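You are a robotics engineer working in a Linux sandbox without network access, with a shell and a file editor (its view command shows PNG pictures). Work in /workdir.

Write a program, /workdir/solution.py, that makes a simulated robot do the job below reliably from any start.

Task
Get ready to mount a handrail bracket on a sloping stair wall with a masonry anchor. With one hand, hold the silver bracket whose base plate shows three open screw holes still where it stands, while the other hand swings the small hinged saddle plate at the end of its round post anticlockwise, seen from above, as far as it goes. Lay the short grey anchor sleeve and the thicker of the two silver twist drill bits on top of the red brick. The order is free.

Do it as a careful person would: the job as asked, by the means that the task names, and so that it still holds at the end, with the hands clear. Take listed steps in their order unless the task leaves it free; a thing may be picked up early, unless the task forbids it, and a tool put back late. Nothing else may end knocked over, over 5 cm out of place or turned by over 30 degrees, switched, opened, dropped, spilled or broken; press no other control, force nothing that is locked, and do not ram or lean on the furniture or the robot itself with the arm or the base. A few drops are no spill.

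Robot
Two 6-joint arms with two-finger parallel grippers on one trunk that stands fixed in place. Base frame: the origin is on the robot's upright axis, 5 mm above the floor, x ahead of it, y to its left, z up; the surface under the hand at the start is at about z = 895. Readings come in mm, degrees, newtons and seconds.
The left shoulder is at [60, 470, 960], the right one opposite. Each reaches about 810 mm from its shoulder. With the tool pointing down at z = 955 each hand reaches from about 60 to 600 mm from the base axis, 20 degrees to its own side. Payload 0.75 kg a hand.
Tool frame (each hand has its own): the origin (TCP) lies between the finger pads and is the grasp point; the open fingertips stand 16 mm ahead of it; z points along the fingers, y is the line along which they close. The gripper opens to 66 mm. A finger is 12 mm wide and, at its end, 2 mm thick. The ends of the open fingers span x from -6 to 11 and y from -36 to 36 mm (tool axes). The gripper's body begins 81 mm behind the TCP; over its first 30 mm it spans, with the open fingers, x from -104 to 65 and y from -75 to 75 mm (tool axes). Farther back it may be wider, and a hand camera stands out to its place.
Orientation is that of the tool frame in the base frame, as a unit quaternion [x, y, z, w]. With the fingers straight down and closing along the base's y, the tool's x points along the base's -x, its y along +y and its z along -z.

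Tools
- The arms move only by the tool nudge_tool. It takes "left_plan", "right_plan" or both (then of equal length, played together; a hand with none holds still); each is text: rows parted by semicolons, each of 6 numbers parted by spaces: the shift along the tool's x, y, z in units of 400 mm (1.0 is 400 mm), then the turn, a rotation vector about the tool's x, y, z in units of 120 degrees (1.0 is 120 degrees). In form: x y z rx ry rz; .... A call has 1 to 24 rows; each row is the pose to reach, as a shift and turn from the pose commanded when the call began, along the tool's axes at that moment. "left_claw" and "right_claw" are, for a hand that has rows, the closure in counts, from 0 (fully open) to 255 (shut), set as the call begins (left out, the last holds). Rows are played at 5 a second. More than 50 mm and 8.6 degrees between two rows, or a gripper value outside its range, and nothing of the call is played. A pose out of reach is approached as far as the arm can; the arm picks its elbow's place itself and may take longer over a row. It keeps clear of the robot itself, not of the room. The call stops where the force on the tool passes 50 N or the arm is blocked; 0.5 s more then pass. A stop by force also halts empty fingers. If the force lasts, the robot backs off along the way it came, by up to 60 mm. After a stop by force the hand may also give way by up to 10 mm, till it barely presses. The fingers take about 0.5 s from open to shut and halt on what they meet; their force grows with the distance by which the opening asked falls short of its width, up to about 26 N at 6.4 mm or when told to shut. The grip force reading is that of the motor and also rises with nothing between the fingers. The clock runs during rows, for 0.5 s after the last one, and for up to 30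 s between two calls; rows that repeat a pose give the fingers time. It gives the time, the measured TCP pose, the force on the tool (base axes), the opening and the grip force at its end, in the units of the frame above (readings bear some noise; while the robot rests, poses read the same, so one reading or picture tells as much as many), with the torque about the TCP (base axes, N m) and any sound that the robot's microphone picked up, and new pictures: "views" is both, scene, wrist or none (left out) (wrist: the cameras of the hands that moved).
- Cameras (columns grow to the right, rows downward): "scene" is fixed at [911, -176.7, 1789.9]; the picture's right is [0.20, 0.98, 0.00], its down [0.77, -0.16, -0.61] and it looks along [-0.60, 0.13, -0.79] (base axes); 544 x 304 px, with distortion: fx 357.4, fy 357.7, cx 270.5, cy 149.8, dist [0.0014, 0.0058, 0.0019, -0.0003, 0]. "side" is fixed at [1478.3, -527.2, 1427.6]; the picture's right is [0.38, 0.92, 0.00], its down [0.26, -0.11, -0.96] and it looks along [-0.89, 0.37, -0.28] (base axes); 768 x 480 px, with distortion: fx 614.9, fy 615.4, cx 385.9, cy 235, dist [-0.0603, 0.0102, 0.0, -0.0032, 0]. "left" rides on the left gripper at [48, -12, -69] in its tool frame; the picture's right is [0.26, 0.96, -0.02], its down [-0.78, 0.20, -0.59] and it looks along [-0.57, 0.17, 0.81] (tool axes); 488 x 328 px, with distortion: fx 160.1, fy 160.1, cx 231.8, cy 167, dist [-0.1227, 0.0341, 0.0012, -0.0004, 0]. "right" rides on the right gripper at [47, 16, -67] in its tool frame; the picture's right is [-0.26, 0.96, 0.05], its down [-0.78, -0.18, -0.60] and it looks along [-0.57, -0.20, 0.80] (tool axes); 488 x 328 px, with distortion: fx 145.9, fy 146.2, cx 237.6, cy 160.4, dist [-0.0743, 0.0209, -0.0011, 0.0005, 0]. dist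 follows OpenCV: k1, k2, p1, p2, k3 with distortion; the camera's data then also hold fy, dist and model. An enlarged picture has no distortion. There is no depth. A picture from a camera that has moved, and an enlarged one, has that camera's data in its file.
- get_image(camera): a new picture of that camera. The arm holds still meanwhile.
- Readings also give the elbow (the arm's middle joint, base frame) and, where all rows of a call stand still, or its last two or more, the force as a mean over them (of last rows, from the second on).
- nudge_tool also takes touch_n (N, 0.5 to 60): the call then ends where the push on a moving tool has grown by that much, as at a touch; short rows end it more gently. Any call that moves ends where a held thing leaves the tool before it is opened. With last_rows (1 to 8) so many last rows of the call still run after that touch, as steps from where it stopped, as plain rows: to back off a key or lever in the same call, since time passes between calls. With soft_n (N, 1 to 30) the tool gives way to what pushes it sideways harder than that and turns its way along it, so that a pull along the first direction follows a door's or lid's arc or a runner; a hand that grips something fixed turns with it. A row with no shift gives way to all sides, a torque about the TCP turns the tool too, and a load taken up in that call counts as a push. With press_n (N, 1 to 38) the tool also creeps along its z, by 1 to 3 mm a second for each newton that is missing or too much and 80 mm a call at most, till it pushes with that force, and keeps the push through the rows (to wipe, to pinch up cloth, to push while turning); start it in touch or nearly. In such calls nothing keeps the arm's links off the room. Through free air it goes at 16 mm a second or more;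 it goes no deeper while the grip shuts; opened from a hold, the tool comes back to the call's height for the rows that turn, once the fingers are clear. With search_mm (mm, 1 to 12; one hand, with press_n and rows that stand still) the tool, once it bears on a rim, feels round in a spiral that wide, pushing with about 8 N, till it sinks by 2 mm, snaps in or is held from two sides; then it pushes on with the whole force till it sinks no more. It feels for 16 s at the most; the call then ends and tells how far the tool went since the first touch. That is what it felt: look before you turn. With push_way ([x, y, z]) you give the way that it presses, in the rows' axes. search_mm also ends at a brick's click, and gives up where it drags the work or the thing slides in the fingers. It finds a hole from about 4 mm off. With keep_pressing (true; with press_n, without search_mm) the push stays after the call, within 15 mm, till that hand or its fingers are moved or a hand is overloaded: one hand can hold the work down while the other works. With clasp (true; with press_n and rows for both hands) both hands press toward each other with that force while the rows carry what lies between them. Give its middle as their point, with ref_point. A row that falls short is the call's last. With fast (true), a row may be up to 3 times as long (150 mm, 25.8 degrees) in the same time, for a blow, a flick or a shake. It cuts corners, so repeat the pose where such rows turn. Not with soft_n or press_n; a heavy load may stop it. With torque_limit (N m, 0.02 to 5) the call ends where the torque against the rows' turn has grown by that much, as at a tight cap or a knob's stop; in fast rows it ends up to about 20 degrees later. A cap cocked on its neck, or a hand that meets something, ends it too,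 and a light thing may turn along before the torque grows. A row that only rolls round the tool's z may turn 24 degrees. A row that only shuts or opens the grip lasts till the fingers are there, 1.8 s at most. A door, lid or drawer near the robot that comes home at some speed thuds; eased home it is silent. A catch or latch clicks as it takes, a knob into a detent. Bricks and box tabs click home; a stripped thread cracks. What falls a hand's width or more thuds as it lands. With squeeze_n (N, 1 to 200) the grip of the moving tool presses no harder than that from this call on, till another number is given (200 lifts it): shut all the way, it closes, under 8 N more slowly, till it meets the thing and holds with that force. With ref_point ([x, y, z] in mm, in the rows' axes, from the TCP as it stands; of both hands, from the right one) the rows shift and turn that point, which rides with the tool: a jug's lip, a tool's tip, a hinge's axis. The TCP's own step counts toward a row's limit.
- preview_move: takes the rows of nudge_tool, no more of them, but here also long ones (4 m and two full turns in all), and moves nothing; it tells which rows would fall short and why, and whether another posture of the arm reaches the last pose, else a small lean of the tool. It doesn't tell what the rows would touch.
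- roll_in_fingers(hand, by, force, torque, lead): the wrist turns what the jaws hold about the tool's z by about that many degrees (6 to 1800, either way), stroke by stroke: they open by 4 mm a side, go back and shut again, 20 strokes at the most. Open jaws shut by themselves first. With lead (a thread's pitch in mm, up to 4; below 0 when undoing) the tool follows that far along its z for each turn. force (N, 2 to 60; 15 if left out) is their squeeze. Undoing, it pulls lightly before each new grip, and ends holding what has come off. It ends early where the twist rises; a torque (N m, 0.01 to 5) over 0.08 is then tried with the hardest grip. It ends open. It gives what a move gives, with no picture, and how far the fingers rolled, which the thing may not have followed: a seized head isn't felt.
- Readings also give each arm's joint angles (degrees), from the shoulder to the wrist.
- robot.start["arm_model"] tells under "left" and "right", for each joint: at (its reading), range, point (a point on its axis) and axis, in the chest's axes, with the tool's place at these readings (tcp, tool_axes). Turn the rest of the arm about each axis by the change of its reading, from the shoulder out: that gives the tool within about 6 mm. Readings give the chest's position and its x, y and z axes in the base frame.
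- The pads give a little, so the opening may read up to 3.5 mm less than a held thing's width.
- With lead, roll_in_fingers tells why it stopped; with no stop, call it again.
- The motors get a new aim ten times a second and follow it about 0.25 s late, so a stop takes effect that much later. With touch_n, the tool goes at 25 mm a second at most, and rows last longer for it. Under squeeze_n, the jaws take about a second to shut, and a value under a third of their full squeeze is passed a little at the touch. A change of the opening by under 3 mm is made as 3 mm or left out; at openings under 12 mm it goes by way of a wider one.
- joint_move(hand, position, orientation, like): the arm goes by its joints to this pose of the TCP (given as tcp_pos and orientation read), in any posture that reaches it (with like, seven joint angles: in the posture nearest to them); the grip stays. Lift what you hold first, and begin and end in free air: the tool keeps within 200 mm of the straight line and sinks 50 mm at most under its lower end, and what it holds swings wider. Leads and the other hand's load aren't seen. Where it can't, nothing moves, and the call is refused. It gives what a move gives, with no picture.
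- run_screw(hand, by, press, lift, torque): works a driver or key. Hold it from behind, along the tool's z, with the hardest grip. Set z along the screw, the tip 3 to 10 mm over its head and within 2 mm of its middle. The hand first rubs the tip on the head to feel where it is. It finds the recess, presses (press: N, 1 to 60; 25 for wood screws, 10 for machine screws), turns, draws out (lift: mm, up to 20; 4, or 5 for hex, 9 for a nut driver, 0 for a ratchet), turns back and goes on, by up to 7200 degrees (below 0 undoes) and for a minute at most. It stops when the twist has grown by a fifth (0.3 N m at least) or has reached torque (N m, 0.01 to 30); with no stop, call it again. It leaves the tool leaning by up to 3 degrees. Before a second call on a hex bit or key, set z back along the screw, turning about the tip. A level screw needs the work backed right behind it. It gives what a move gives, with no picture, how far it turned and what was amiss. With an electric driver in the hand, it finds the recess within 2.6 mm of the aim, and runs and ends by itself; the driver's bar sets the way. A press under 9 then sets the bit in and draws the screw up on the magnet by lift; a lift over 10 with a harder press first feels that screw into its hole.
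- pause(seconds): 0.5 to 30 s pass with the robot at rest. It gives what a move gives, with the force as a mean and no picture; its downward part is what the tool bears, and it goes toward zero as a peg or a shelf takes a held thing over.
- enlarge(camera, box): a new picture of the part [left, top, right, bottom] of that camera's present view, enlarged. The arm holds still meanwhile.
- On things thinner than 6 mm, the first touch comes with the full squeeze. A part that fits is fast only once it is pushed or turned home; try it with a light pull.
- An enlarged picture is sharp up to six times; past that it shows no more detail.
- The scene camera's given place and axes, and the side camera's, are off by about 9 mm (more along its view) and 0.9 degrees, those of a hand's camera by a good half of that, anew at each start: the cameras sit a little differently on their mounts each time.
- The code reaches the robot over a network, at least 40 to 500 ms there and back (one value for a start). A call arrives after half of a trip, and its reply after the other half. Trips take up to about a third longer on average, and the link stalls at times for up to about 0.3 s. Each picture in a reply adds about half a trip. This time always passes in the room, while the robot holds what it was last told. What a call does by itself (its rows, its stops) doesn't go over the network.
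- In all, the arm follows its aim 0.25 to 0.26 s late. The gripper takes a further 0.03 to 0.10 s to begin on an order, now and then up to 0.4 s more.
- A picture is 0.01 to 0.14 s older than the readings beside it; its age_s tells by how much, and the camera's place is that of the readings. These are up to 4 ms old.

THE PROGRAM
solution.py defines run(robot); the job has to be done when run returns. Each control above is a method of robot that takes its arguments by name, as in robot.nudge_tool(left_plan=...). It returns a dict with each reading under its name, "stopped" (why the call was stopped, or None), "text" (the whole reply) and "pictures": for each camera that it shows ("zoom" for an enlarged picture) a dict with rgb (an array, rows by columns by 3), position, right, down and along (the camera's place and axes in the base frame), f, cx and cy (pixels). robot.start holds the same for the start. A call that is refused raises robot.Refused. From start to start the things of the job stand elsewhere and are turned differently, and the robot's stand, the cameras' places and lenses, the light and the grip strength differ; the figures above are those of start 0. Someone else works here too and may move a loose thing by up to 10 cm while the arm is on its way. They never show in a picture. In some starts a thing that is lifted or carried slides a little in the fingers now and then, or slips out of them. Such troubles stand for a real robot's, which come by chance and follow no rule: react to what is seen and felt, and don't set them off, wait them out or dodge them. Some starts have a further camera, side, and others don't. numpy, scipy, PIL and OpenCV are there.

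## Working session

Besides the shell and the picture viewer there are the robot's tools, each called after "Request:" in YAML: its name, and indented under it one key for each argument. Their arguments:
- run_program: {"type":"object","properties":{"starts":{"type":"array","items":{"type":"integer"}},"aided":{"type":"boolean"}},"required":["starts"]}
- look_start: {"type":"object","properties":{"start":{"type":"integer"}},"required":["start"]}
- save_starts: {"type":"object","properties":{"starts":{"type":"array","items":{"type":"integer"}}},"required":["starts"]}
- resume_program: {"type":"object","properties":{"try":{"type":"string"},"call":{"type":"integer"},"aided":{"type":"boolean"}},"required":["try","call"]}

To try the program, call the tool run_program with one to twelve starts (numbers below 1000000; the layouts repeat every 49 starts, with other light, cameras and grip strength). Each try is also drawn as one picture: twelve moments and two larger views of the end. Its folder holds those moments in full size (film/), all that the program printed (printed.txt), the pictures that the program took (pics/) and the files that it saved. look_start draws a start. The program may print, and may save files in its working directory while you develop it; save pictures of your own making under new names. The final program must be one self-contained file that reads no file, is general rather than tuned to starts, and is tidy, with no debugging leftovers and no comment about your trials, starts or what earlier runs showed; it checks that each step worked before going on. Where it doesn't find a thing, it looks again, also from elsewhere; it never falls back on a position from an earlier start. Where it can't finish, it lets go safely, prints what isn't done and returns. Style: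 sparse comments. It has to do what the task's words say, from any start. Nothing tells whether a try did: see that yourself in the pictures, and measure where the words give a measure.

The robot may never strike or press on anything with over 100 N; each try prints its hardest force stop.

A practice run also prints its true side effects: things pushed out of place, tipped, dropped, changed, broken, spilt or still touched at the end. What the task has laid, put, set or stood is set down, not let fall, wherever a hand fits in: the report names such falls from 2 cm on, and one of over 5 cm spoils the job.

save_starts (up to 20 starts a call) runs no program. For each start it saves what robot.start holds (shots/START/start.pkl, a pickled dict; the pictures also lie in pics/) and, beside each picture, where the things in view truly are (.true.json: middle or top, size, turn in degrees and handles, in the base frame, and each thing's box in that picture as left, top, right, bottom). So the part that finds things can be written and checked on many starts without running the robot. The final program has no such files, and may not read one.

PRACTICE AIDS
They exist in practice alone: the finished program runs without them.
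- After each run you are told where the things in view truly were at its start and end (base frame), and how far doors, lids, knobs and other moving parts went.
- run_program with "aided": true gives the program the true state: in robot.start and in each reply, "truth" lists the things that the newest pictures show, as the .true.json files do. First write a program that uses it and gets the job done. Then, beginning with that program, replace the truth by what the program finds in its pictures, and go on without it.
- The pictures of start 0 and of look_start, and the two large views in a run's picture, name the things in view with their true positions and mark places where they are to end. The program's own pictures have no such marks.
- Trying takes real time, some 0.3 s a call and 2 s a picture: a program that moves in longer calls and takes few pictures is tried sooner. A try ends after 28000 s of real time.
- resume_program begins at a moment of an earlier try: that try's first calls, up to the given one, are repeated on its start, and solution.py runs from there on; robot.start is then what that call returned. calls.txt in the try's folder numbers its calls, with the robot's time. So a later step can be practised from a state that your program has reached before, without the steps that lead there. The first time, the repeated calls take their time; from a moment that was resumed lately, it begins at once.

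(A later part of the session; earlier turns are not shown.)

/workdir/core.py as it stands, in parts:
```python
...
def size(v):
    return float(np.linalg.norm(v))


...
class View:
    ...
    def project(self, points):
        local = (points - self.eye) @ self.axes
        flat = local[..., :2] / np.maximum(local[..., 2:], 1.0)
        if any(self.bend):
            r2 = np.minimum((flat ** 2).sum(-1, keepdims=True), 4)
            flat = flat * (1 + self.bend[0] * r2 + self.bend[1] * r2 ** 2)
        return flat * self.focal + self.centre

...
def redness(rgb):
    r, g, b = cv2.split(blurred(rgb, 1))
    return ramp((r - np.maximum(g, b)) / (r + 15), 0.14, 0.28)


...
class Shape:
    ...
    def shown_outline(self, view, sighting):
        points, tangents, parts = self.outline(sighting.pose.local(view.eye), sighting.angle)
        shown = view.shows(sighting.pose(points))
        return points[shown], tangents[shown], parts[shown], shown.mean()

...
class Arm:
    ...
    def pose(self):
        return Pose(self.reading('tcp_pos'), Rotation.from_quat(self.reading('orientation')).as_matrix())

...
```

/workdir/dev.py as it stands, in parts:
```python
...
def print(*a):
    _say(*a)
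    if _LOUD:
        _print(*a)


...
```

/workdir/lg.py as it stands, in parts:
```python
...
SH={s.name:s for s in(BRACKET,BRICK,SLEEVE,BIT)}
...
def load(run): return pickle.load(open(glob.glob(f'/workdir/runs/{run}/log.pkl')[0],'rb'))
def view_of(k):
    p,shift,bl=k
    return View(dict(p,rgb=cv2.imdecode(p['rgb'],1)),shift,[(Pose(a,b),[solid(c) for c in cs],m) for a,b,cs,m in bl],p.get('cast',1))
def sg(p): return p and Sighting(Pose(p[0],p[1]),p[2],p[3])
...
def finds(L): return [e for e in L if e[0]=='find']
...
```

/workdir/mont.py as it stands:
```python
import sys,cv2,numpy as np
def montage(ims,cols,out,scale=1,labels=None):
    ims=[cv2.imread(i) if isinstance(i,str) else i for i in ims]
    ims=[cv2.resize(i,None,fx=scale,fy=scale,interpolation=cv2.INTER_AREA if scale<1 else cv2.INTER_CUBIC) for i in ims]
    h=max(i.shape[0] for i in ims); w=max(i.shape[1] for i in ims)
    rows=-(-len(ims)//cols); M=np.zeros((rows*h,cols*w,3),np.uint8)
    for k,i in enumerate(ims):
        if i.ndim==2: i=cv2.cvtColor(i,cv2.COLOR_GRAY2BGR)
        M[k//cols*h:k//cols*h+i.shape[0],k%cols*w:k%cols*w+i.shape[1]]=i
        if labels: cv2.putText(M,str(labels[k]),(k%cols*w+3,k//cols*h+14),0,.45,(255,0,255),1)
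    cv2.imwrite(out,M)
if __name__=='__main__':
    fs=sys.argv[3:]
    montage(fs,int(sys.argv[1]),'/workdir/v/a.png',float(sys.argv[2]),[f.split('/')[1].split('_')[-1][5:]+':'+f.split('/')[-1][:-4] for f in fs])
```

```bash
cd /workdir && cat dev.py; ls runs | tail -12; ls runs/020*27* | head; cat cl.py pk.py cv.py on.py
```

```text
# ---- dev hooks
import pickle as _pk, time as _time
_T, _LOG, _PIC = {}, [], {}
_NAMES = {'bracket': 'bare handrail bracket', 'brick': 'brick', 'anchor sleeve': 'lead anchor', 'thick drill bit': 'thick masonry bit'}


def _true(name):
    t = _T.get(_NAMES.get(name))
    if not t:
        return None
    if name == 'bracket':
        A = about_z(t['yaw'] + 90)
        s = _T['bracket saddle']
        return Sighting(Pose(np.array(s['pivot']) - A @ BRACKET.pivot, A), s['now'])
    if name == 'brick':
        return Sighting(Pose(t['centre'][:2] + [t['foot_top_z'][0]], about_z(t['yaw'])))
    return Sighting(Pose(np.array(t['centre']) - 4.3 * Z, about_z(t['yaw'] + 90)))


class _Spy:
    def __init__(self, robot):
        self._r, self.start, self.Refused, self.n = robot, robot.start, robot.Refused, 0
        _T.update({t['name']: t for t in robot.start.get('truth') or []})

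    def __getattr__(self, name):
        def call(**kw):
            r = getattr(self._r, name)(**kw)
            self.n += 1
            _T.update({t['name']: t for t in r.get('truth') or []})
            _LOG.append(('call', self.n, name, kw, {k: v for k, v in r.items() if k not in ('pictures', 'text')},
                         [l for l in r['text'].split('\n') if 'reach' in l or 'sound' in l.lower() or 'stop' in l.lower()]))
            return r
        return call


_view_init, _find, _rfind, _run = View.__init__, Shape.find, Rod.find, run


def _init(self, picture, shift=0.0, blockers=(), cast=1):
    _view_init(self, picture, shift, blockers, cast)
    self.source = (dict(picture, cast=cast), shift)


def _keep(view):
    picture, shift = view.source
    return (dict(picture, rgb=cv2.imencode('.png', np.round(picture['rgb']).astype(np.uint8))[1]), shift,
            [(p.place, p.axes, [s.corners for s in ss], m) for p, ss, m in view.blockers])


def _plain(s):
    return s and (s.pose.place, s.pose.axes, s.angle, s.score)


def _logged_find(self, view, guess, *a, **k):
    t0 = _time.time()
    seen = (_find if self.bulky else _rfind)(self, view, guess, *a, **k)
    true = _true(self.name)
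    _LOG.append(('find', _SPY.n, self.name, _keep(view), _plain(guess), a, k, _plain(seen), _plain(true), _T.get(_NAMES.get(self.name))))
    ref = true or guess
    yaw = (heading(seen.pose.axes[:, 0]) - heading(ref.pose.axes[:, 0]) + self.symmetry / 2) % self.symmetry - self.symmetry / 2
    _say('%3d %-7s s%.2f d%s y%.0f a%.0f/%.0f %.1fs' % (_SPY.n, self.name[-7:], seen.score, np.round(seen.pose.place - ref.pose.place).astype(int), yaw, seen.angle, ref.angle, _time.time() - t0))
    return seen


_OUT = []
_print = print


def _say(*a):
    _OUT.append(' '.join(str(x) for x in a))


def print(*a):
    _say(*a)
    if _LOUD:
        _print(*a)


def run(robot):
    global _SPY
    _SPY = _Spy(robot)
    View.__init__, Shape.find, Rod.find = _init, _logged_find, _logged_find
    _LOG.append(('start', {k: v for k, v in robot.start.items() if k != 'pictures'}))
    try:
        _run(_SPY)
    finally:
        _pk.dump(_LOG, open('log.pkl', 'wb'))
        open('dev.txt', 'w').write('\n'.join(_OUT) + '\n')
_LOUD = True


018_start24
018_start30
018_start36
018_start9
019_start16
019_start24
019_start36
019_start9
020_start16
020_start27
020_start32
020_start9
calls.txt
dev.txt
film
film.png
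log.pkl
pics
printed.txt
solution.py
# cl.py RUN a b : calls with openings, forces
from lg import *
np.set_printoptions(precision=0,suppress=True,linewidth=200)
n,s=sys.argv[1].split('.'); L=load('%03d_start%s'%(int(n),s))
I=lambda v:','.join('%d'%round(x) for x in v)
for e in L:
    if e[0]=='call' and int(sys.argv[2])<=e[1]<=int(sys.argv[3]) and e[2]!='enlarge':
        r=e[4]; who=''.join('%s%d%s'%(k[0],e[3][k+'_plan'].count(';')+1,'c%d'%e[3][k+'_claw'] if k+'_claw' in e[3] else '') for k in('left','right') if k+'_plan' in e[3])
        print(e[1],who,*['| %s w%.1f F%s'%(I(r[k+'_tcp_pos']),r[k+'_gripper_width'],I(r[k+'_wrist_force'])) for k in(sys.argv[4:] or('left','right'))],(r['stopped'] or '')[:30])
# pk.py cols scale run:call,call ... raw zoom pictures of finds
from lg import *
ims=[];lab=[]
for a in sys.argv[3:]:
    r,cs=a.split(':'); n,s=r.split('.'); L=load('%03d_start%s'%(int(n),s)); want=[int(c) for c in cs.split(',')]
    for e in finds(L):
        if e[1] in want: 
            im=cv2.imdecode(e[3][0]['rgb'],1)[...,::-1]; k=min(488/im.shape[1],360/im.shape[0]); ims.append(cv2.resize(im,None,fx=k,fy=k)); lab.append('%s:%d'%(r,e[1]))
montage(ims,int(sys.argv[1]),'v/a.png',float(sys.argv[2]),lab)
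# cv.py RUN:n,n[s] ... crops round truth (s: round seen), re-running the finder
from ds import *
ims=[];lab=[]
for arg in sys.argv[1:]:
    run,ns=arg.split(':'); ns=ns.split(',')
    for c in cases('0%s_start%s'%tuple(run.split('.')),SH):
        n=c['id'].split(':')[1]
        if n not in ns and n+'s' not in ns: continue
        v,sh=c['view'],c['shape']; s=sh.find(v,c['guess'],*c['args'])
        d=getattr(s,'dbg',None)
        print(c['id'],c['cam'],'%.2f'%s.score,(s.pose.place-c['true'].pose.place).round(),d and (np.round(d[0][0],1).tolist(),'L%.0f w%.1f'%d[0][1:]))
        im=np.ascontiguousarray(v.rgb.clip(0,255)[...,::-1]).astype(np.uint8)
        if sh.bulky: draw(v,sh,s,im)
        else:
            for u in v.project(s.pose(np.array([X,-X])*sh.radius+sh.middle)): cv2.circle(im,tuple(int(x) for x in u),3,(0,255,0),-1)
        p=(s if n+'s' in ns else c['true']).pose(sh.middle); k=130/(v.scale(p)*(sh.radius+28)); u=v.project(p)
        ims.append(cv2.warpAffine(im,np.array([[k,0,140-k*u[0]],[0,k,140-k*u[1]]]),(280,280))); lab.append(c['id']+' %.2f'%s.score)
montage(ims,min(len(ims),5),'v/a.png',1,lab)
# on.py '020*' : last true places of the rods in the brick's frame, brick shift
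from lg import *
for d in sorted(glob.glob('runs/'+sys.argv[1])):
    L=load(d[5:]); T={t['name']:t for t in L[0][1].get('truth') or []}; b0=None
    for e in L:
        if e[0]=='call': T.update({t['name']:t for t in e[4].get('truth') or []}); b0=b0 or T.get('brick')
    b=Pose(T['brick']['centre'],about_z(T['brick']['yaw']))
    print(d[5:],*[b.local(np.array(T[n]['centre'])).round().astype(int) for n in('thick masonry bit','lead anchor')],'brick',b.place-b0['centre'])
```

```bash
cd /workdir && cat runs/020_start27/dev.txt | awk 'NR>20' | head -90
```

```text
118 ill bit s1.00 d[  4  -4 -11] y-0 a0/0 0.7s
124 ill bit s0.87 d[ 11   2 -11] y-7 a0/0 0.2s
128 ill bit s0.91 d[  4   0 -11] y-7 a0/0 0.2s
131 ill bit s0.51 d[  3  -2 -11] y-9 a0/0 0.2s
147 ill bit s0.48 d[-4 -4  1] y-8 a0/0 0.1s
thick drill bit: the left hand has no proper hold, at 0 mm
165 brick   s0.94 d[  4  -3 -11] y-1 a0/0 0.6s
176 ill bit s0.98 d[ 27   4 -11] y-6 a0/0 0.7s
182 ill bit s0.93 d[  8   3 -11] y-6 a0/0 0.2s
186 ill bit s0.71 d[  9   0 -11] y-7 a0/0 0.2s
189 ill bit s0.16 d[  6  -1 -11] y-7 a0/0 0.2s
thick drill bit: the left hand does not see the thick drill bit where it was
195 brick   s0.94 d[  4  -3 -11] y-1 a0/0 0.5s
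201 ill bit s1.00 d[  4  -4 -11] y-0 a0/0 0.6s
207 ill bit s0.76 d[ 10   2 -11] y-6 a0/0 0.2s
211 ill bit s0.88 d[  5  -1 -11] y-6 a0/0 0.2s
215 ill bit s0.41 d[  3  -1 -11] y-7 a0/0 0.2s
233 ill bit s0.66 d[-3 -4  1] y-6 a0/0 0.1s
thick drill bit: the left hand has no proper hold, at 0 mm
253 brick   s0.94 d[  4  -3 -11] y-1 a0/0 0.5s
259 ill bit s1.00 d[  4  -4 -11] y0 a0/0 0.5s
265 ill bit s0.89 d[ 10   1 -11] y-6 a0/0 0.2s
270 ill bit s0.82 d[  4   0 -11] y-8 a0/0 0.1s
273 ill bit s0.38 d[  3  -1 -11] y-8 a0/0 0.1s
288 ill bit s0.53 d[-3 -4  1] y-6 a0/0 0.1s
thick drill bit: the left hand has no proper hold, at 0 mm
309 brick   s0.94 d[  4  -3 -11] y-1 a0/0 0.5s
319 ill bit s0.98 d[ 28   3 -11] y-6 a0/0 0.5s
325 ill bit s0.89 d[ 10   4 -11] y-5 a0/0 0.2s
329 ill bit s0.58 d[  9   0 -11] y-8 a0/0 0.1s
332 ill bit s0.30 d[  8   0 -11] y-8 a0/0 0.1s
350 ill bit s0.88 d[-2 -4  3] y-7 a0/0 0.1s
thick drill bit: the left hand has no proper hold, at 0 mm
368 brick   s0.94 d[  4  -3 -11] y-1 a0/0 0.5s
372  sleeve s0.98 d[  3  -1 -12] y-4 a0/0 0.4s
377  sleeve s0.99 d[  3   1 -12] y-3 a0/0 0.2s
380  sleeve s0.73 d[  0  -2 -12] y-3 a0/0 0.1s
382  sleeve s0.46 d[ -3  -5 -12] y-5 a0/0 0.1s
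394  sleeve s0.06 d[ 1 -2  0] y-5 a0/0 0.1s
anchor sleeve: the left hand does not see the anchor sleeve where it was
400 brick   s0.94 d[  4  -3 -11] y-1 a0/0 0.5s
404  sleeve s0.97 d[  3  -1 -12] y-4 a0/0 0.5s
408  sleeve s0.91 d[ 14   0 -12] y-6 a0/0 0.2s
411  sleeve s0.92 d[  9  -2 -12] y-7 a0/0 0.1s
414  sleeve s0.77 d[  8  -5 -12] y-7 a0/0 0.2s
427  sleeve s1.00 d[-3  0 -1] y-7 a0/0 0.1s
443 brick   s0.83 d[ 4  0 -4] y-4 a0/0 0.8s
466 brick   s0.94 d[  4  -3 -11] y-1 a0/0 0.5s
470  sleeve s1.00 d[  5   0 -12] y-0 a0/0 0.3s
Not done: the thick drill bit is not on the brick
```

View /workdir/runs/020_start27/film.png

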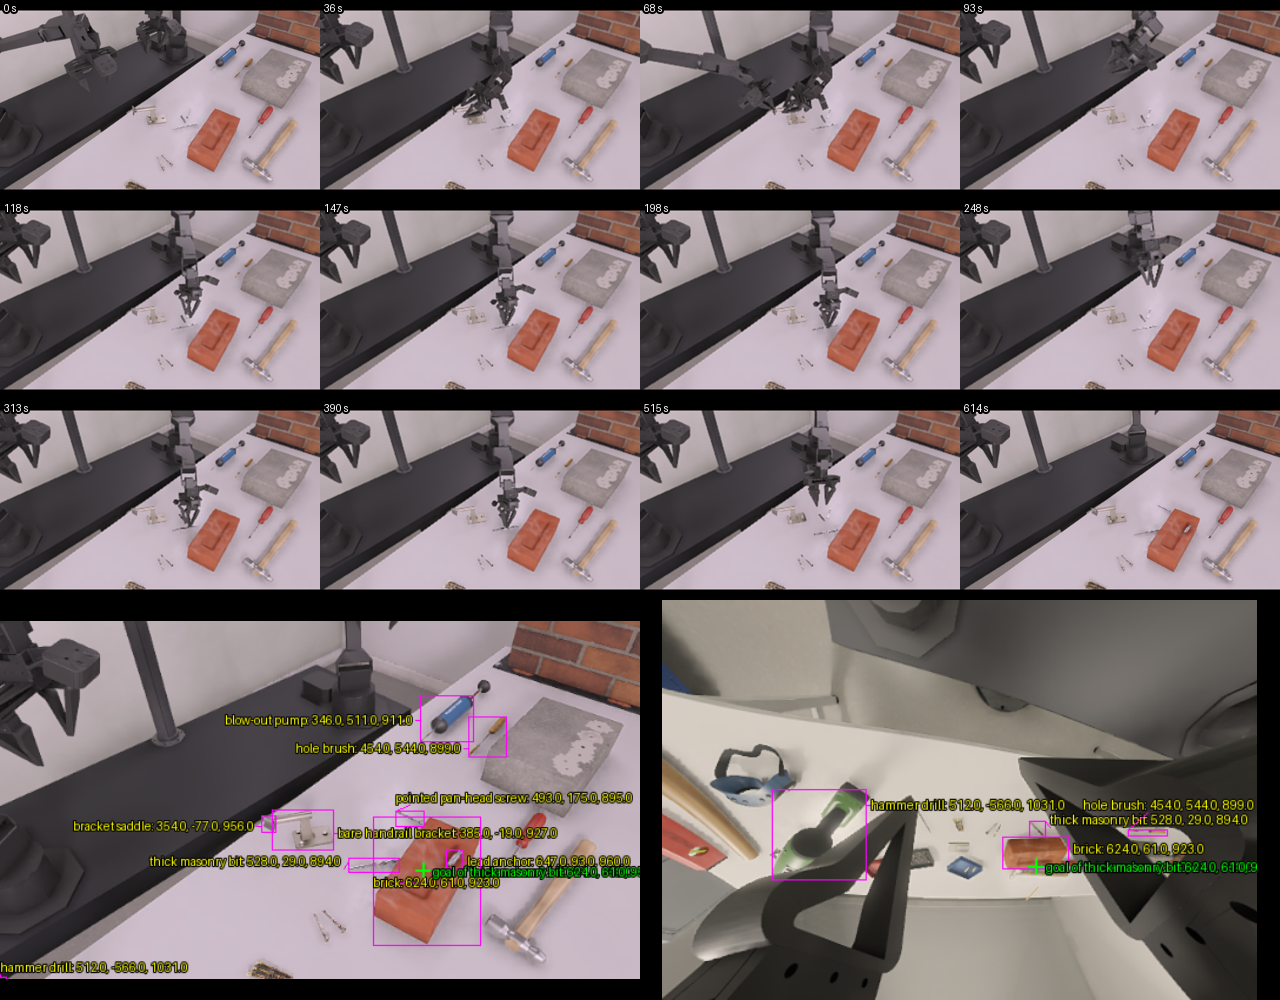

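```bash
cd /workdir && python3 cl.py 20.27 131 160 left; python3 pk.py 3 0.9 20.27:124,128,131,147,233,350
```

```text
132 l1c178 | 499,56,921 w20.3 F-2,3,2 
133 l3 | 504,50,910 w20.9 F-18,17,4 
134 l1 | 507,47,910 w21.1 F-19,18,2 
135 l1 | 507,47,910 w20.9 F2,-1,11 
136 l1 | 507,47,910 w20.3 F-2,2,10 
137 l1 | 507,47,909 w20.2 F9,-9,16 
138 l1 | 507,47,909 w20.0 F-14,15,7 
139 l1 | 507,47,909 w20.3 F7,-5,18 
140 l1 | 507,47,909 w20.5 F2,0,18 
141 l4 | 504,47,916 w20.3 F-9,8,-6 
142 l1c93 | 504,47,916 w42.5 F-9,8,-6 
143 l1 | 507,48,916 w42.5 F15,-16,2 
144 l1 | 506,48,915 w42.1 F20,-18,1 
145 l1 | 506,49,918 w42.5 F18,-18,-1 
148 l1c178 | 505,49,918 w20.3 F16,-15,-1 
149 l1 | 501,47,918 w20.3 F19,-17,-1 
150 l1 | 498,45,919 w20.3 F15,-15,-1 
151 l1 | 498,45,916 w20.3 F18,-18,-1 
152 l1 | 499,45,917 w20.3 F16,-16,0 
153 l1 | 499,45,914 w20.3 F16,-17,0 
154 l1 | 499,45,913 w20.3 F16,-17,0 
155 l1 | 498,45,911 w20.3 F15,-15,0 
156 l1 | 498,45,910 w20.3 F16,-17,1 
157 l1 | 498,45,910 w20.5 F13,-14,3 
158 l1 | 498,45,910 w20.9 F10,-12,5 
159 l2c255 | 499,46,910 w0.0 F11,-12,2 
160 l2c189 | 499,46,909 w16.9 F11,-12,1 
```

View /workdir/v/a.png

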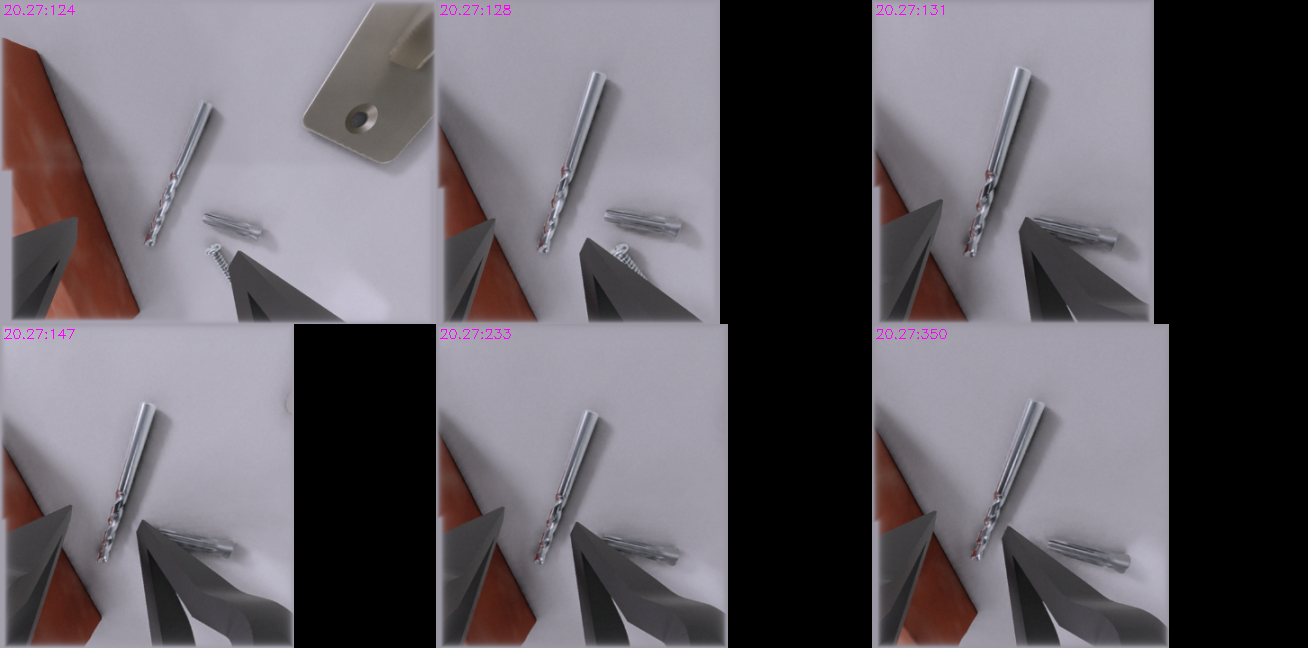

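```bash
cd /workdir; for s in 9 32 16; do echo == $s; grep -v bracket runs/020_start$s/dev.txt | cut -c1-90 | awk 'NR>2' | sed 's/ a0\/0.*//' ; done
```

```text
== 9
 67 ill bit s1.00 d[ 4 -5 -2] y-0
 73 ill bit s1.00 d[ 4 -3 -2] y-4
 77 ill bit s0.99 d[ 3 -3 -2] y-4
 80 ill bit s0.93 d[ 2 -3 -2] y-4
 99 ill bit s0.97 d[-2 -6  3] y-4
116 brick   s0.67 d[ 8  8 -5] y-2
132 brick   s0.89 d[ 3 -2 -3] y-0
136 ill bit s0.98 d[ 4 -5 -3] y1
137 brick   s0.89 d[ 3 -2 -3] y-0
141  sleeve s0.45 d[ 4 -3 -3] y1
148  sleeve s0.95 d[ 23 -11  -3] y-3
152  sleeve s0.99 d[ 8 -2 -3] y-2
155  sleeve s0.98 d[ 7 -3 -3] y-2
158  sleeve s0.99 d[ 6 -3 -3] y-2
176  sleeve s1.00 d[ 1 -2  2] y-0
193 brick   s0.87 d[ 13 -33 -30] y-1
196 brick   s0.72 d[  5 -49 -15] y2
200 brick   s0.68 d[ 13 -25 -25] y-1
203 brick   s0.61 d[ 13 -38 -26] y-1
anchor sleeve: a move fell short: stopped in row 1 (left hand): the force on the tool pass
232 brick   s0.89 d[ 3 -2 -3] y-0
236 ill bit s0.98 d[ 4 -5 -3] y1
237 brick   s0.89 d[ 3 -2 -3] y-0
239  sleeve s0.00 d[132 -66  61] y28
240 brick   s0.89 d[ 3 -2 -3] y-0
242  sleeve s0.42 d[ 4 -3 -3] y0
246  sleeve s0.57 d[ 3 -3 -3] y-0
250  sleeve s0.96 d[ 8 -4 -3] y-2
253  sleeve s0.98 d[ 7 -3 -3] y-2
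255  sleeve s0.94 d[ 5 -3 -3] y-1
271  sleeve s1.00 d[ 0 -2  2] y-1
288 brick   s0.82 d[ 13 -33 -27] y-1
291 brick   s0.73 d[  7 -66 -21] y3
anchor sleeve: row 1 steps farther than a row can; nothing moved
317 brick   s0.89 d[ 3 -3 -3] y0
321 ill bit s0.98 d[ 4 -4 -3] y1
322 brick   s0.89 d[ 3 -3 -3] y0
324  sleeve s0.00 d[132 -71  61] y25
325 brick   s0.89 d[ 3 -3 -3] y0
332  sleeve s0.98 d[ 22 -12  -3] y-3
336  sleeve s1.00 d[ 7 -3 -3] y-5
339  sleeve s0.98 d[ 7 -4 -3] y-4
342  sleeve s0.96 d[ 5 -3 -3] y-3
358  sleeve s1.00 d[ 0 -2  2] y-3
376 brick   s0.87 d[ 13 -32 -30] y-1
379 brick   s0.73 d[  8 -64 -21] y3
383 brick   s0.68 d[ 13 -35 -28] y-2
386 brick   s0.72 d[  7 -65 -19] y3
anchor sleeve: the left hand does not get to the brick
410 brick   s0.89 d[ 3 -2 -3] y-1
414 ill bit s0.98 d[ 4 -5 -3] y1
415 brick   s0.89 d[ 3 -2 -3] y-1
417  sleeve s0.00 d[135 -70  61] y23
418 brick   s0.89 d[ 3 -2 -3] y-1
420  sleeve s0.72 d[ 4 -3 -3] y2
424  sleeve s0.99 d[ 8 -3 -3] y-1
427  sleeve s1.00 d[ 6 -2 -3] y-1
429  sleeve s1.00 d[ 5 -2 -3] y-1
445  sleeve s1.00 d[ 1 -1  1] y0
461 brick   s0.70 d[ 11 -36 -26] y-2
464 brick   s0.72 d[  8 -25 -36] y1
489 brick   s0.89 d[ 3 -3 -3] y-0
495 ill bit s0.98 d[ 4 -4 -2] y1
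496 brick   s0.89 d[ 3 -3 -3] y-0
498  sleeve s1.00 d[ 5 -5 -3] y1
== 32
 67 ill bit s0.99 d[-3  0 -8] y-1
 73 ill bit s1.00 d[-1 -8 -8] y-1
 77 ill bit s0.92 d[ 1 -7 -8] y-1
 79 ill bit s0.81 d[ 3 -5 -8] y-1
 95 ill bit s0.57 d[ -3 -11  -1] y-1
114 brick   s0.93 d[ -7  28 -24] y3
116 brick   s0.74 d[ -3 -28 -36] y-0
119 brick   s0.88 d[-10 -65 -40] y-2
123 brick   s0.80 d[ -18 -109  -39] y-2
thick drill bit: the right hand does not get to the brick
150 brick   s0.90 d[-4  2 -9] y0
154 ill bit s0.82 d[34  7 56] y-0
155 brick   s0.90 d[-4  2 -9] y0
161 ill bit s1.00 d[-3  0 -8] y-0
167 ill bit s1.00 d[  1 -11  -8] y-0
171 ill bit s1.00 d[  2 -10  -8] y-0
175 ill bit s0.55 d[ 4 -8 -8] y-2
188 ill bit s0.66 d[ -1 -10  -1] y-1
206 brick   s0.78 d[-18 -58  -9] y2
208 brick   s0.76 d[-19 -19 -40] y6
210 brick   s0.53 d[  3 -43 -69] y-3
214 brick   s0.66 d[  7 -50 -65] y-8
thick drill bit: a move fell short: stopped in row 6 (right hand): the force on the tool p
242 brick   s0.90 d[-4  2 -9] y0
246 ill bit s0.85 d[34  7 56] y0
247 brick   s0.90 d[-4  2 -9] y0
260 ill bit s0.97 d[-10 -14  -8] y-0
266 ill bit s1.00 d[-2 -6 -8] y-1
270 ill bit s0.70 d[ 0 -5 -8] y-1
272 ill bit s1.00 d[ 1 -4 -8] y-1
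289 ill bit s0.73 d[-2 -8  0] y-0
307 brick   s0.88 d[ -3  22 -34] y2
310 brick   s0.88 d[  2   7 -46] y-1
thick drill bit: a move fell short: stopped in row 1 (right hand): the force on the tool p
343 brick   s0.90 d[-3  1 -9] y0
347 ill bit s0.81 d[34  7 56] y-1
348 brick   s0.90 d[-3  1 -9] y0
354 ill bit s1.00 d[-3  0 -8] y-1
360 ill bit s0.72 d[-3 -7 -8] y-1
364 ill bit s0.93 d[ 0 -5 -8] y-1
366 ill bit s1.00 d[ 1 -5 -8] y-1
383 ill bit s0.61 d[ -4 -10  -1] y-1
402 brick   s0.87 d[ -9  16 -25] y2
404 brick   s0.75 d[ -4  10 -58] y2
thick drill bit: the right hand does not get to the brick
430 brick   s0.90 d[-3  1 -9] y0
434 ill bit s0.79 d[34  8 56] y-1
435 brick   s0.90 d[-3  1 -9] y0
441 ill bit s1.00 d[-3  1 -8] y-1
447 ill bit s0.96 d[-2 -6 -8] y-1
451 ill bit s1.00 d[ 0 -5 -8] y-1
454 ill bit s1.00 d[ 2 -3 -8] y-1
468 ill bit s0.89 d[-4 -8  0] y-1
487 brick   s0.91 d[ -5   4 -28] y3
490 brick   s0.74 d[ -7 -21 -25] y3
508 brick   s0.87 d[-3  1 -9] y0
512 ill bit s1.00 d[-2  1 -9] y1
513 brick   s0.87 d[-3  1 -9] y0
517  sleeve s0.75 d[-2  3 -9] y1
521  sleeve s0.98 d[-4 -1 -9] y-3
524  sleeve s0.90 d[-3  2 -9] y-6
527  sleeve s0.84 d[-2  3 -9] y-8
538  sleeve s0.85 d[ 0 -5 -1] y-8
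556 brick   s0.89 d[ 0 -2 -8] y-1
578 brick   s0.87 d[-3  1 -9] y0
582 ill bit s1.00 d[-2  1 -9] y1
583 brick   s0.87 d[-3  1 -9] y0
585  sleeve s1.00 d[ -2   0 -10] y-89
== 16
 65 ill bit s1.00 d[9 2 7] y2
 71 ill bit s0.98 d[-4 14  7] y5
 74 ill bit s0.50 d[-1 24  7] y6
 77 ill bit s0.95 d[ 1 24  7] y9
 99 ill bit s0.98 d[ 4 24  3] y8
116 ill bit s1.00 d[ 7 14 -2] y10
132 brick   s0.57 d[-19  39 -16] y3
135 brick   s0.69 d[-35  73 -30] y-3
thick drill bit: a move fell short: stopped in row 5 (left hand): the held thing left the 
142 brick   s0.91 d[6 3 6] y1
148 ill bit s0.97 d[5 6 6] y0
149 brick   s0.91 d[6 3 6] y1
155  sleeve s1.00 d[7 2 6] y-0
160  sleeve s1.00 d[-7 13  6] y5
163  sleeve s1.00 d[-4 18  6] y5
165  sleeve s1.00 d[ 0 20  6] y5
187  sleeve s1.00 d[ 3 19 -7] y5
207 brick   s0.76 d[ 4 -9 -5] y1
226 brick   s0.91 d[6 3 6] y1
232 ill bit s0.97 d[5 6 6] y1
233 brick   s0.91 d[6 3 6] y1
237  sleeve s1.00 d[5 6 5] y-88
```

```bash
cd /workdir && cat fv.py; python3 pk.py 4 0.65 20.9:116,193,196,464 20.32:114,116,206 20.16:132
```

```text
# fv.py cols scale run:call,... : fits drawn on crops
from lg import *
ims=[];lab=[]
for a in sys.argv[3:]:
    r,cs=a.split(':'); n,s=r.split('.'); L=load('%03d_start%s'%(int(n),s)); want=[int(c) for c in cs.split(',')]
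    for e in finds(L):
        if e[1] in want:
            v=view_of(e[3]); sh=SH[e[2]]; g=sg(e[7]); u=v.project(g.pose(sh.outline(g.pose.local(v.eye),g.angle)[0])); c=(u.min(0)+u.max(0))/2; h=np.ptp(u,axis=0).max()*0.7; k=170/h
            im=cv2.warpAffine(np.clip(v.rgb[...,::-1],0,255).astype(np.uint8),np.array([[k,0,170-k*c[0]],[0,k,170-k*c[1]]]),(340,340),flags=cv2.INTER_CUBIC)
            for p in v.project(g.pose(sh.shown_outline(v,g)[0])): cv2.circle(im,tuple(int(round(x)) for x in (p-c)*k+170),1,(0,255,0),-1)
            ims.append(im); lab.append('%s:%d %.2f'%(r,e[1],g.score))
montage(ims,int(sys.argv[1]),'v/a.png',float(sys.argv[2]),lab)
```

View /workdir/v/a.png

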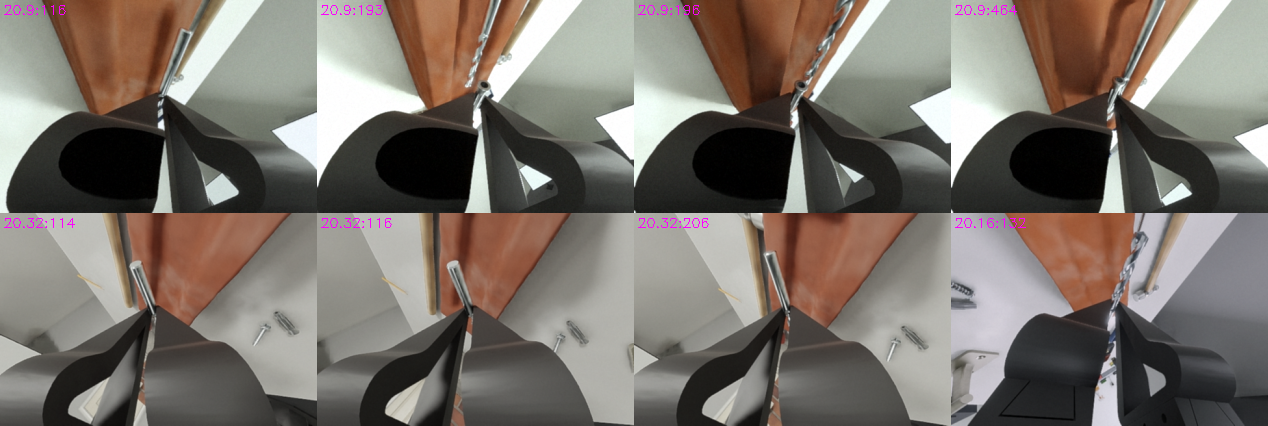

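```bash
cd /workdir && cat lg.py | head -60; cat > t25.py <<'E'
# brick fits in hand views: green = logged, blue = truth
from lg import *
ims=[];lab=[]
for a in sys.argv[1:]:
    r,cs=a.split(':'); n,s=r.split('.'); L=load('%03d_start%s'%(int(n),s)); want=[int(c) for c in cs.split(',')]
    for e in finds(L):
        if e[1] in want:
            v=view_of(e[3]); sh=SH[e[2]]
            im=np.ascontiguousarray(np.dstack([200*redness(v.rgb)]*3).astype(np.uint8))
            for g,c in ((sg(e[7]),(0,255,0)),(sg(e[8]),(255,80,0))):
                for p in v.project(g.pose(sh.shown_outline(v,g)[0])): cv2.circle(im,tuple(int(round(x)) for x in p),2,c,-1)
            ims.append(im); lab.append('%s:%d'%(r,e[1])); print(im.shape,v.focal)
montage(ims,3,'v/a.png',0.85,lab)
E
python3 t25.py 20.9:193,196 20.32:114,116,206 20.16:132
```

```text
import pickle,sys,glob
from core import *
from mont import montage
SH={s.name:s for s in(BRACKET,BRICK,SLEEVE,BIT)}
_S={}
def solid(c):
    k=c.tobytes()
    if k not in _S: _S[k]=Solid(c)
    return _S[k]
def load(run): return pickle.load(open(glob.glob(f'/workdir/runs/{run}/log.pkl')[0],'rb'))
def view_of(k):
    p,shift,bl=k
    return View(dict(p,rgb=cv2.imdecode(p['rgb'],1)),shift,[(Pose(a,b),[solid(c) for c in cs],m) for a,b,cs,m in bl],p.get('cast',1))
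def sg(p): return p and Sighting(Pose(p[0],p[1]),p[2],p[3])
def draw(view,shape,s,im=None,col=(0,255,0)):
    if im is None: im=np.ascontiguousarray(view.rgb[...,::-1]).astype(np.uint8)
    pts=s.pose(shape.shown_outline(view,s)[0]) if shape.bulky else shape.probes(view,s.pose,np.linspace(-1,1,12),[-1,1]).reshape(-1,3)
    for u in view.project(pts): cv2.circle(im,tuple(int(round(v)) for v in u),1,col,-1)
    return im
def finds(L): return [e for e in L if e[0]=='find']
if __name__=='__main__':
    L=load(sys.argv[1]); want=[int(a) for a in sys.argv[4:]]; ims=[];lab=[]
    for e in finds(L):
        if e[1] in want or not want:
            ims.append(draw(view_of(e[3]),SH[e[2]],sg(e[7]))); lab.append('%d %.2f'%(e[1],e[7][3]))
    montage(ims,int(sys.argv[2]),'v/a.png',float(sys.argv[3]),lab)
(327, 488, 3) 148.6
(327, 488, 3) 148.6
(327, 488, 3) 152.4
(327, 488, 3) 152.4
(327, 488, 3) 152.4
(327, 488, 3) 168.3
```

View /workdir/v/a.png

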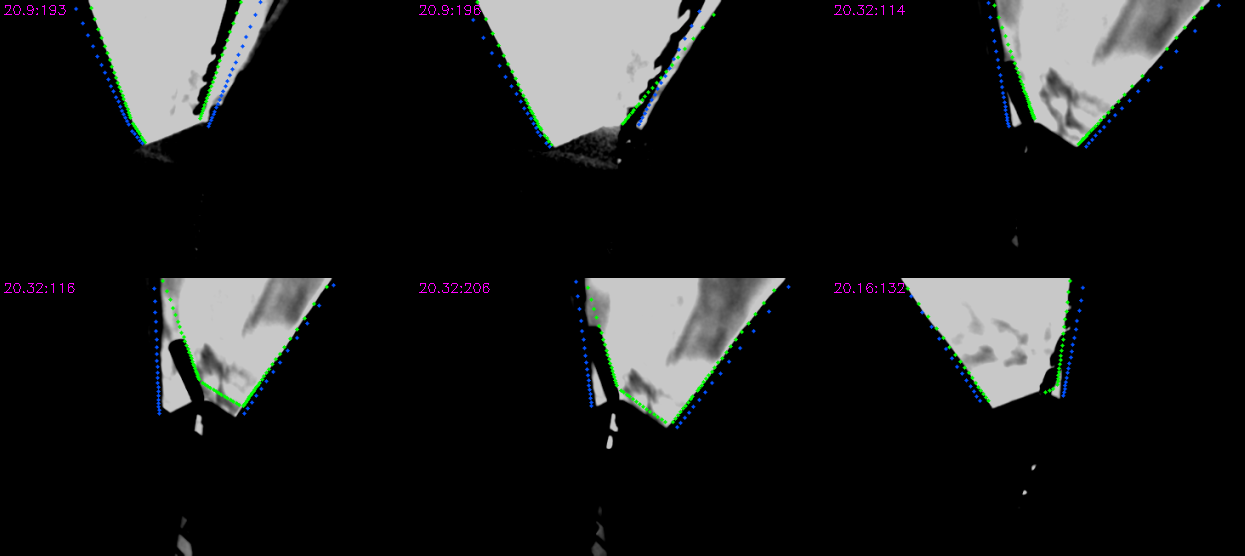

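```bash
cd /workdir; python3 cl.py 20.9 186 226 left | awk 'NR%2==0 || /stop/' ; echo; python3 cl.py 20.9 288 296 left; echo; python3 cl.py 20.32 210 219 right; python3 cl.py 20.32 309 322 right;echo;  python3 cl.py 20.16 124 137 left
```

```text
187 l1 | 568,210,926 w21.8 F17,-8,4 
189 l2c255 | 569,212,926 w7.8 F17,-6,4 
191 l4 | 567,212,1021 w7.8 F0,-1,-8 
194 l3 | 671,133,1014 w7.8 F-21,12,-2 
197 l2 | 673,135,1002 w7.8 F0,-1,-7 
199 l2 | 663,128,1007 w7.8 F1,-2,6 
202 l3 | 664,139,992 w7.8 F26,-15,6 
205 l3 | 670,132,991 w7.8 F-19,14,15 
207 l3 | 670,131,991 w7.8 F1,6,36 
209 l1 | 666,126,992 w7.8 F14,-8,6 stopped in row 1 (left hand): 
211 l16 | 570,212,1014 w7.8 F21,-10,2 
213 l4 | 569,214,946 w7.8 F3,-1,6 
215 l1 | 569,212,939 w7.8 F3,-2,6 
217 l1 | 570,212,935 w7.8 F3,-2,6 
219 l1 | 569,213,931 w7.8 F-1,1,5 
221 l1 | 569,212,926 w7.8 F-17,8,-1 
223 l1 | 570,212,926 w7.8 F0,0,9 
225 l1 | 571,211,926 w7.8 F-15,7,0 

289 l3 | 674,120,1014 w7.8 F-24,14,-4 
290 l2 | 675,121,991 w7.8 F18,-11,11 
292 l2 | 674,122,1003 w7.8 F-20,11,-6 
293 l16 | 577,214,1001 w7.8 F22,-11,1 
294 l3 | 571,216,967 w7.8 F21,-10,2 
295 l3 | 573,216,951 w7.8 F2,-1,6 
296 l1 | 573,216,946 w7.8 F3,-1,7 

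211 r24 | 590,-136,1008 w6.5 F27,24,6 
212 r10 | 596,-132,1006 w6.5 F26,24,4 
213 r4 | 601,-132,984 w6.5 F12,13,25 
215 r6 | 609,-130,983 w6.5 F-3,-3,-1 stopped in row 6 (right hand):
216 r2 | 608,-130,1001 w6.5 F-21,-19,-7 
217 r24 | 481,-101,1012 w6.5 F20,21,6 
218 r4 | 480,-101,962 w6.5 F7,8,6 
219 r3 | 480,-102,945 w6.5 F4,4,7 
309 r2 | 592,-103,997 w6.5 F1,-1,3 
311 r4 | 599,-98,981 w6.5 F-22,-20,2 
312 r3 | 600,-98,981 w6.5 F6,7,21 
313 r3 | 600,-98,981 w6.5 F11,12,30 
314 r3 | 600,-98,981 w6.5 F7,6,33 
315 r3 | 600,-98,981 w6.5 F13,12,45 
316 r1 | 599,-99,981 w6.5 F-31,-27,24 
317 r1 | 599,-98,981 w6.5 F12,11,5 stopped in row 1 (right hand):
318 r3 | 598,-99,997 w6.5 F11,10,-3 
319 r14 | 481,-105,1016 w6.5 F22,17,5 
320 r4 | 481,-104,966 w6.5 F4,3,7 
321 r4 | 480,-106,943 w6.5 F6,4,8 
322 r1 | 480,-105,941 w6.5 F-8,-6,2 

124 l1 | 515,48,914 w19.9 F4,-4,8 
125 l1 | 516,48,913 w20.2 F5,-3,13 
126 l1 | 516,48,913 w20.1 F6,-5,13 
127 l1 | 516,48,913 w20.2 F3,-2,15 
128 l2c255 | 516,48,911 w5.8 F1,-1,6 
129 l6 | 513,50,931 w5.7 F-2,0,-9 
130 l5 | 514,51,1020 w5.5 F-2,2,-9 
131 l7 | 606,143,1024 w5.5 F-19,13,-6 
133 l3 | 604,164,1021 w5.5 F-26,15,-10 
134 l2 | 605,162,1004 w5.5 F21,-14,7 
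136 l5 | 595,169,969 w0.0 F24,-17,11 stopped in row 5 (left hand): 
137 l2c189 | 596,169,973 w16.5 F-9,7,-2 
```

```bash
cd /workdir && cat tl.py; cat > t26.py <<'E'
from lg import *
L=load('020_start27'); last={}
for e in L:
    if e[0]=='call':
        for t in e[4].get('truth') or []:
            if t['name'] in('pointed pan-head screw','lead anchor','thick masonry bit'):
                k=(np.round(t['centre']).tolist(),round(t['yaw']))
                if t['name'] not in last or size(np.array(k[0])-last[t['name']][0])>2.5 or abs(k[1]-last[t['name']][1])>5: print(e[1],t['name'][-6:],k,t['size'] if t['name'] not in last else ''); last[t['name']]=k
E
python3 t26.py; python3 pk.py 4 0.7 20.27:377,382,394,427
```

```text
import json,glob,pickle,numpy as np
def truth(s):
    d={}
    for f in glob.glob(f'/workdir/shots/{s}/pics/*.true.json'):
        for t in json.load(open(f))['things']: d[t['name']]=t
    return d
def start(s): return pickle.load(open(f'/workdir/shots/{s}/start.pkl','rb'))
1 anchor ([473.0, 68.0, 895.0], -113) [10.0, 10.0, 38.0]
1 ry bit ([503.0, 44.0, 894.0], -28) [8.0, 8.0, 102.0]
1  screw ([465.0, 114.0, 895.0], 29) [11.0, 11.0, 67.0]
78 anchor ([481.0, 64.0, 903.0], -112) 
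86 anchor ([476.0, 65.0, 895.0], -111) 
87 anchor ([470.0, 67.0, 895.0], -111) 
89 anchor ([467.0, 70.0, 895.0], -107) 
106 ry bit ([507.0, 42.0, 894.0], -30) 
190 anchor ([464.0, 70.0, 895.0], -106) 
247 ry bit ([510.0, 40.0, 894.0], -31) 
362 ry bit ([527.0, 30.0, 894.0], -31) 
416  screw ([468.0, 108.0, 897.0], 30) 
417  screw ([470.0, 106.0, 904.0], 29) 
418  screw ([471.0, 106.0, 902.0], 49) 
419  screw ([475.0, 108.0, 895.0], 45) 
425  screw ([493.0, 154.0, 895.0], -119) 
426  screw ([493.0, 175.0, 895.0], -84) 
439 anchor ([468.0, 77.0, 895.0], -106) 
440 anchor ([465.0, 78.0, 921.0], -107) 
441 anchor ([464.0, 76.0, 982.0], -108) 
442 anchor ([616.0, 92.0, 984.0], -157) 
444 anchor ([614.0, 86.0, 975.0], -170) 
445 anchor ([613.0, 87.0, 971.0], -171) 
446 anchor ([612.0, 87.0, 966.0], -172) 
448 anchor ([615.0, 88.0, 964.0], -172) 
450 anchor ([615.0, 88.0, 960.0], -170) 
457 anchor ([611.0, 87.0, 961.0], -170) 
460 anchor ([642.0, 92.0, 960.0], -177) 
461 anchor ([647.0, 93.0, 960.0], -176) 
```

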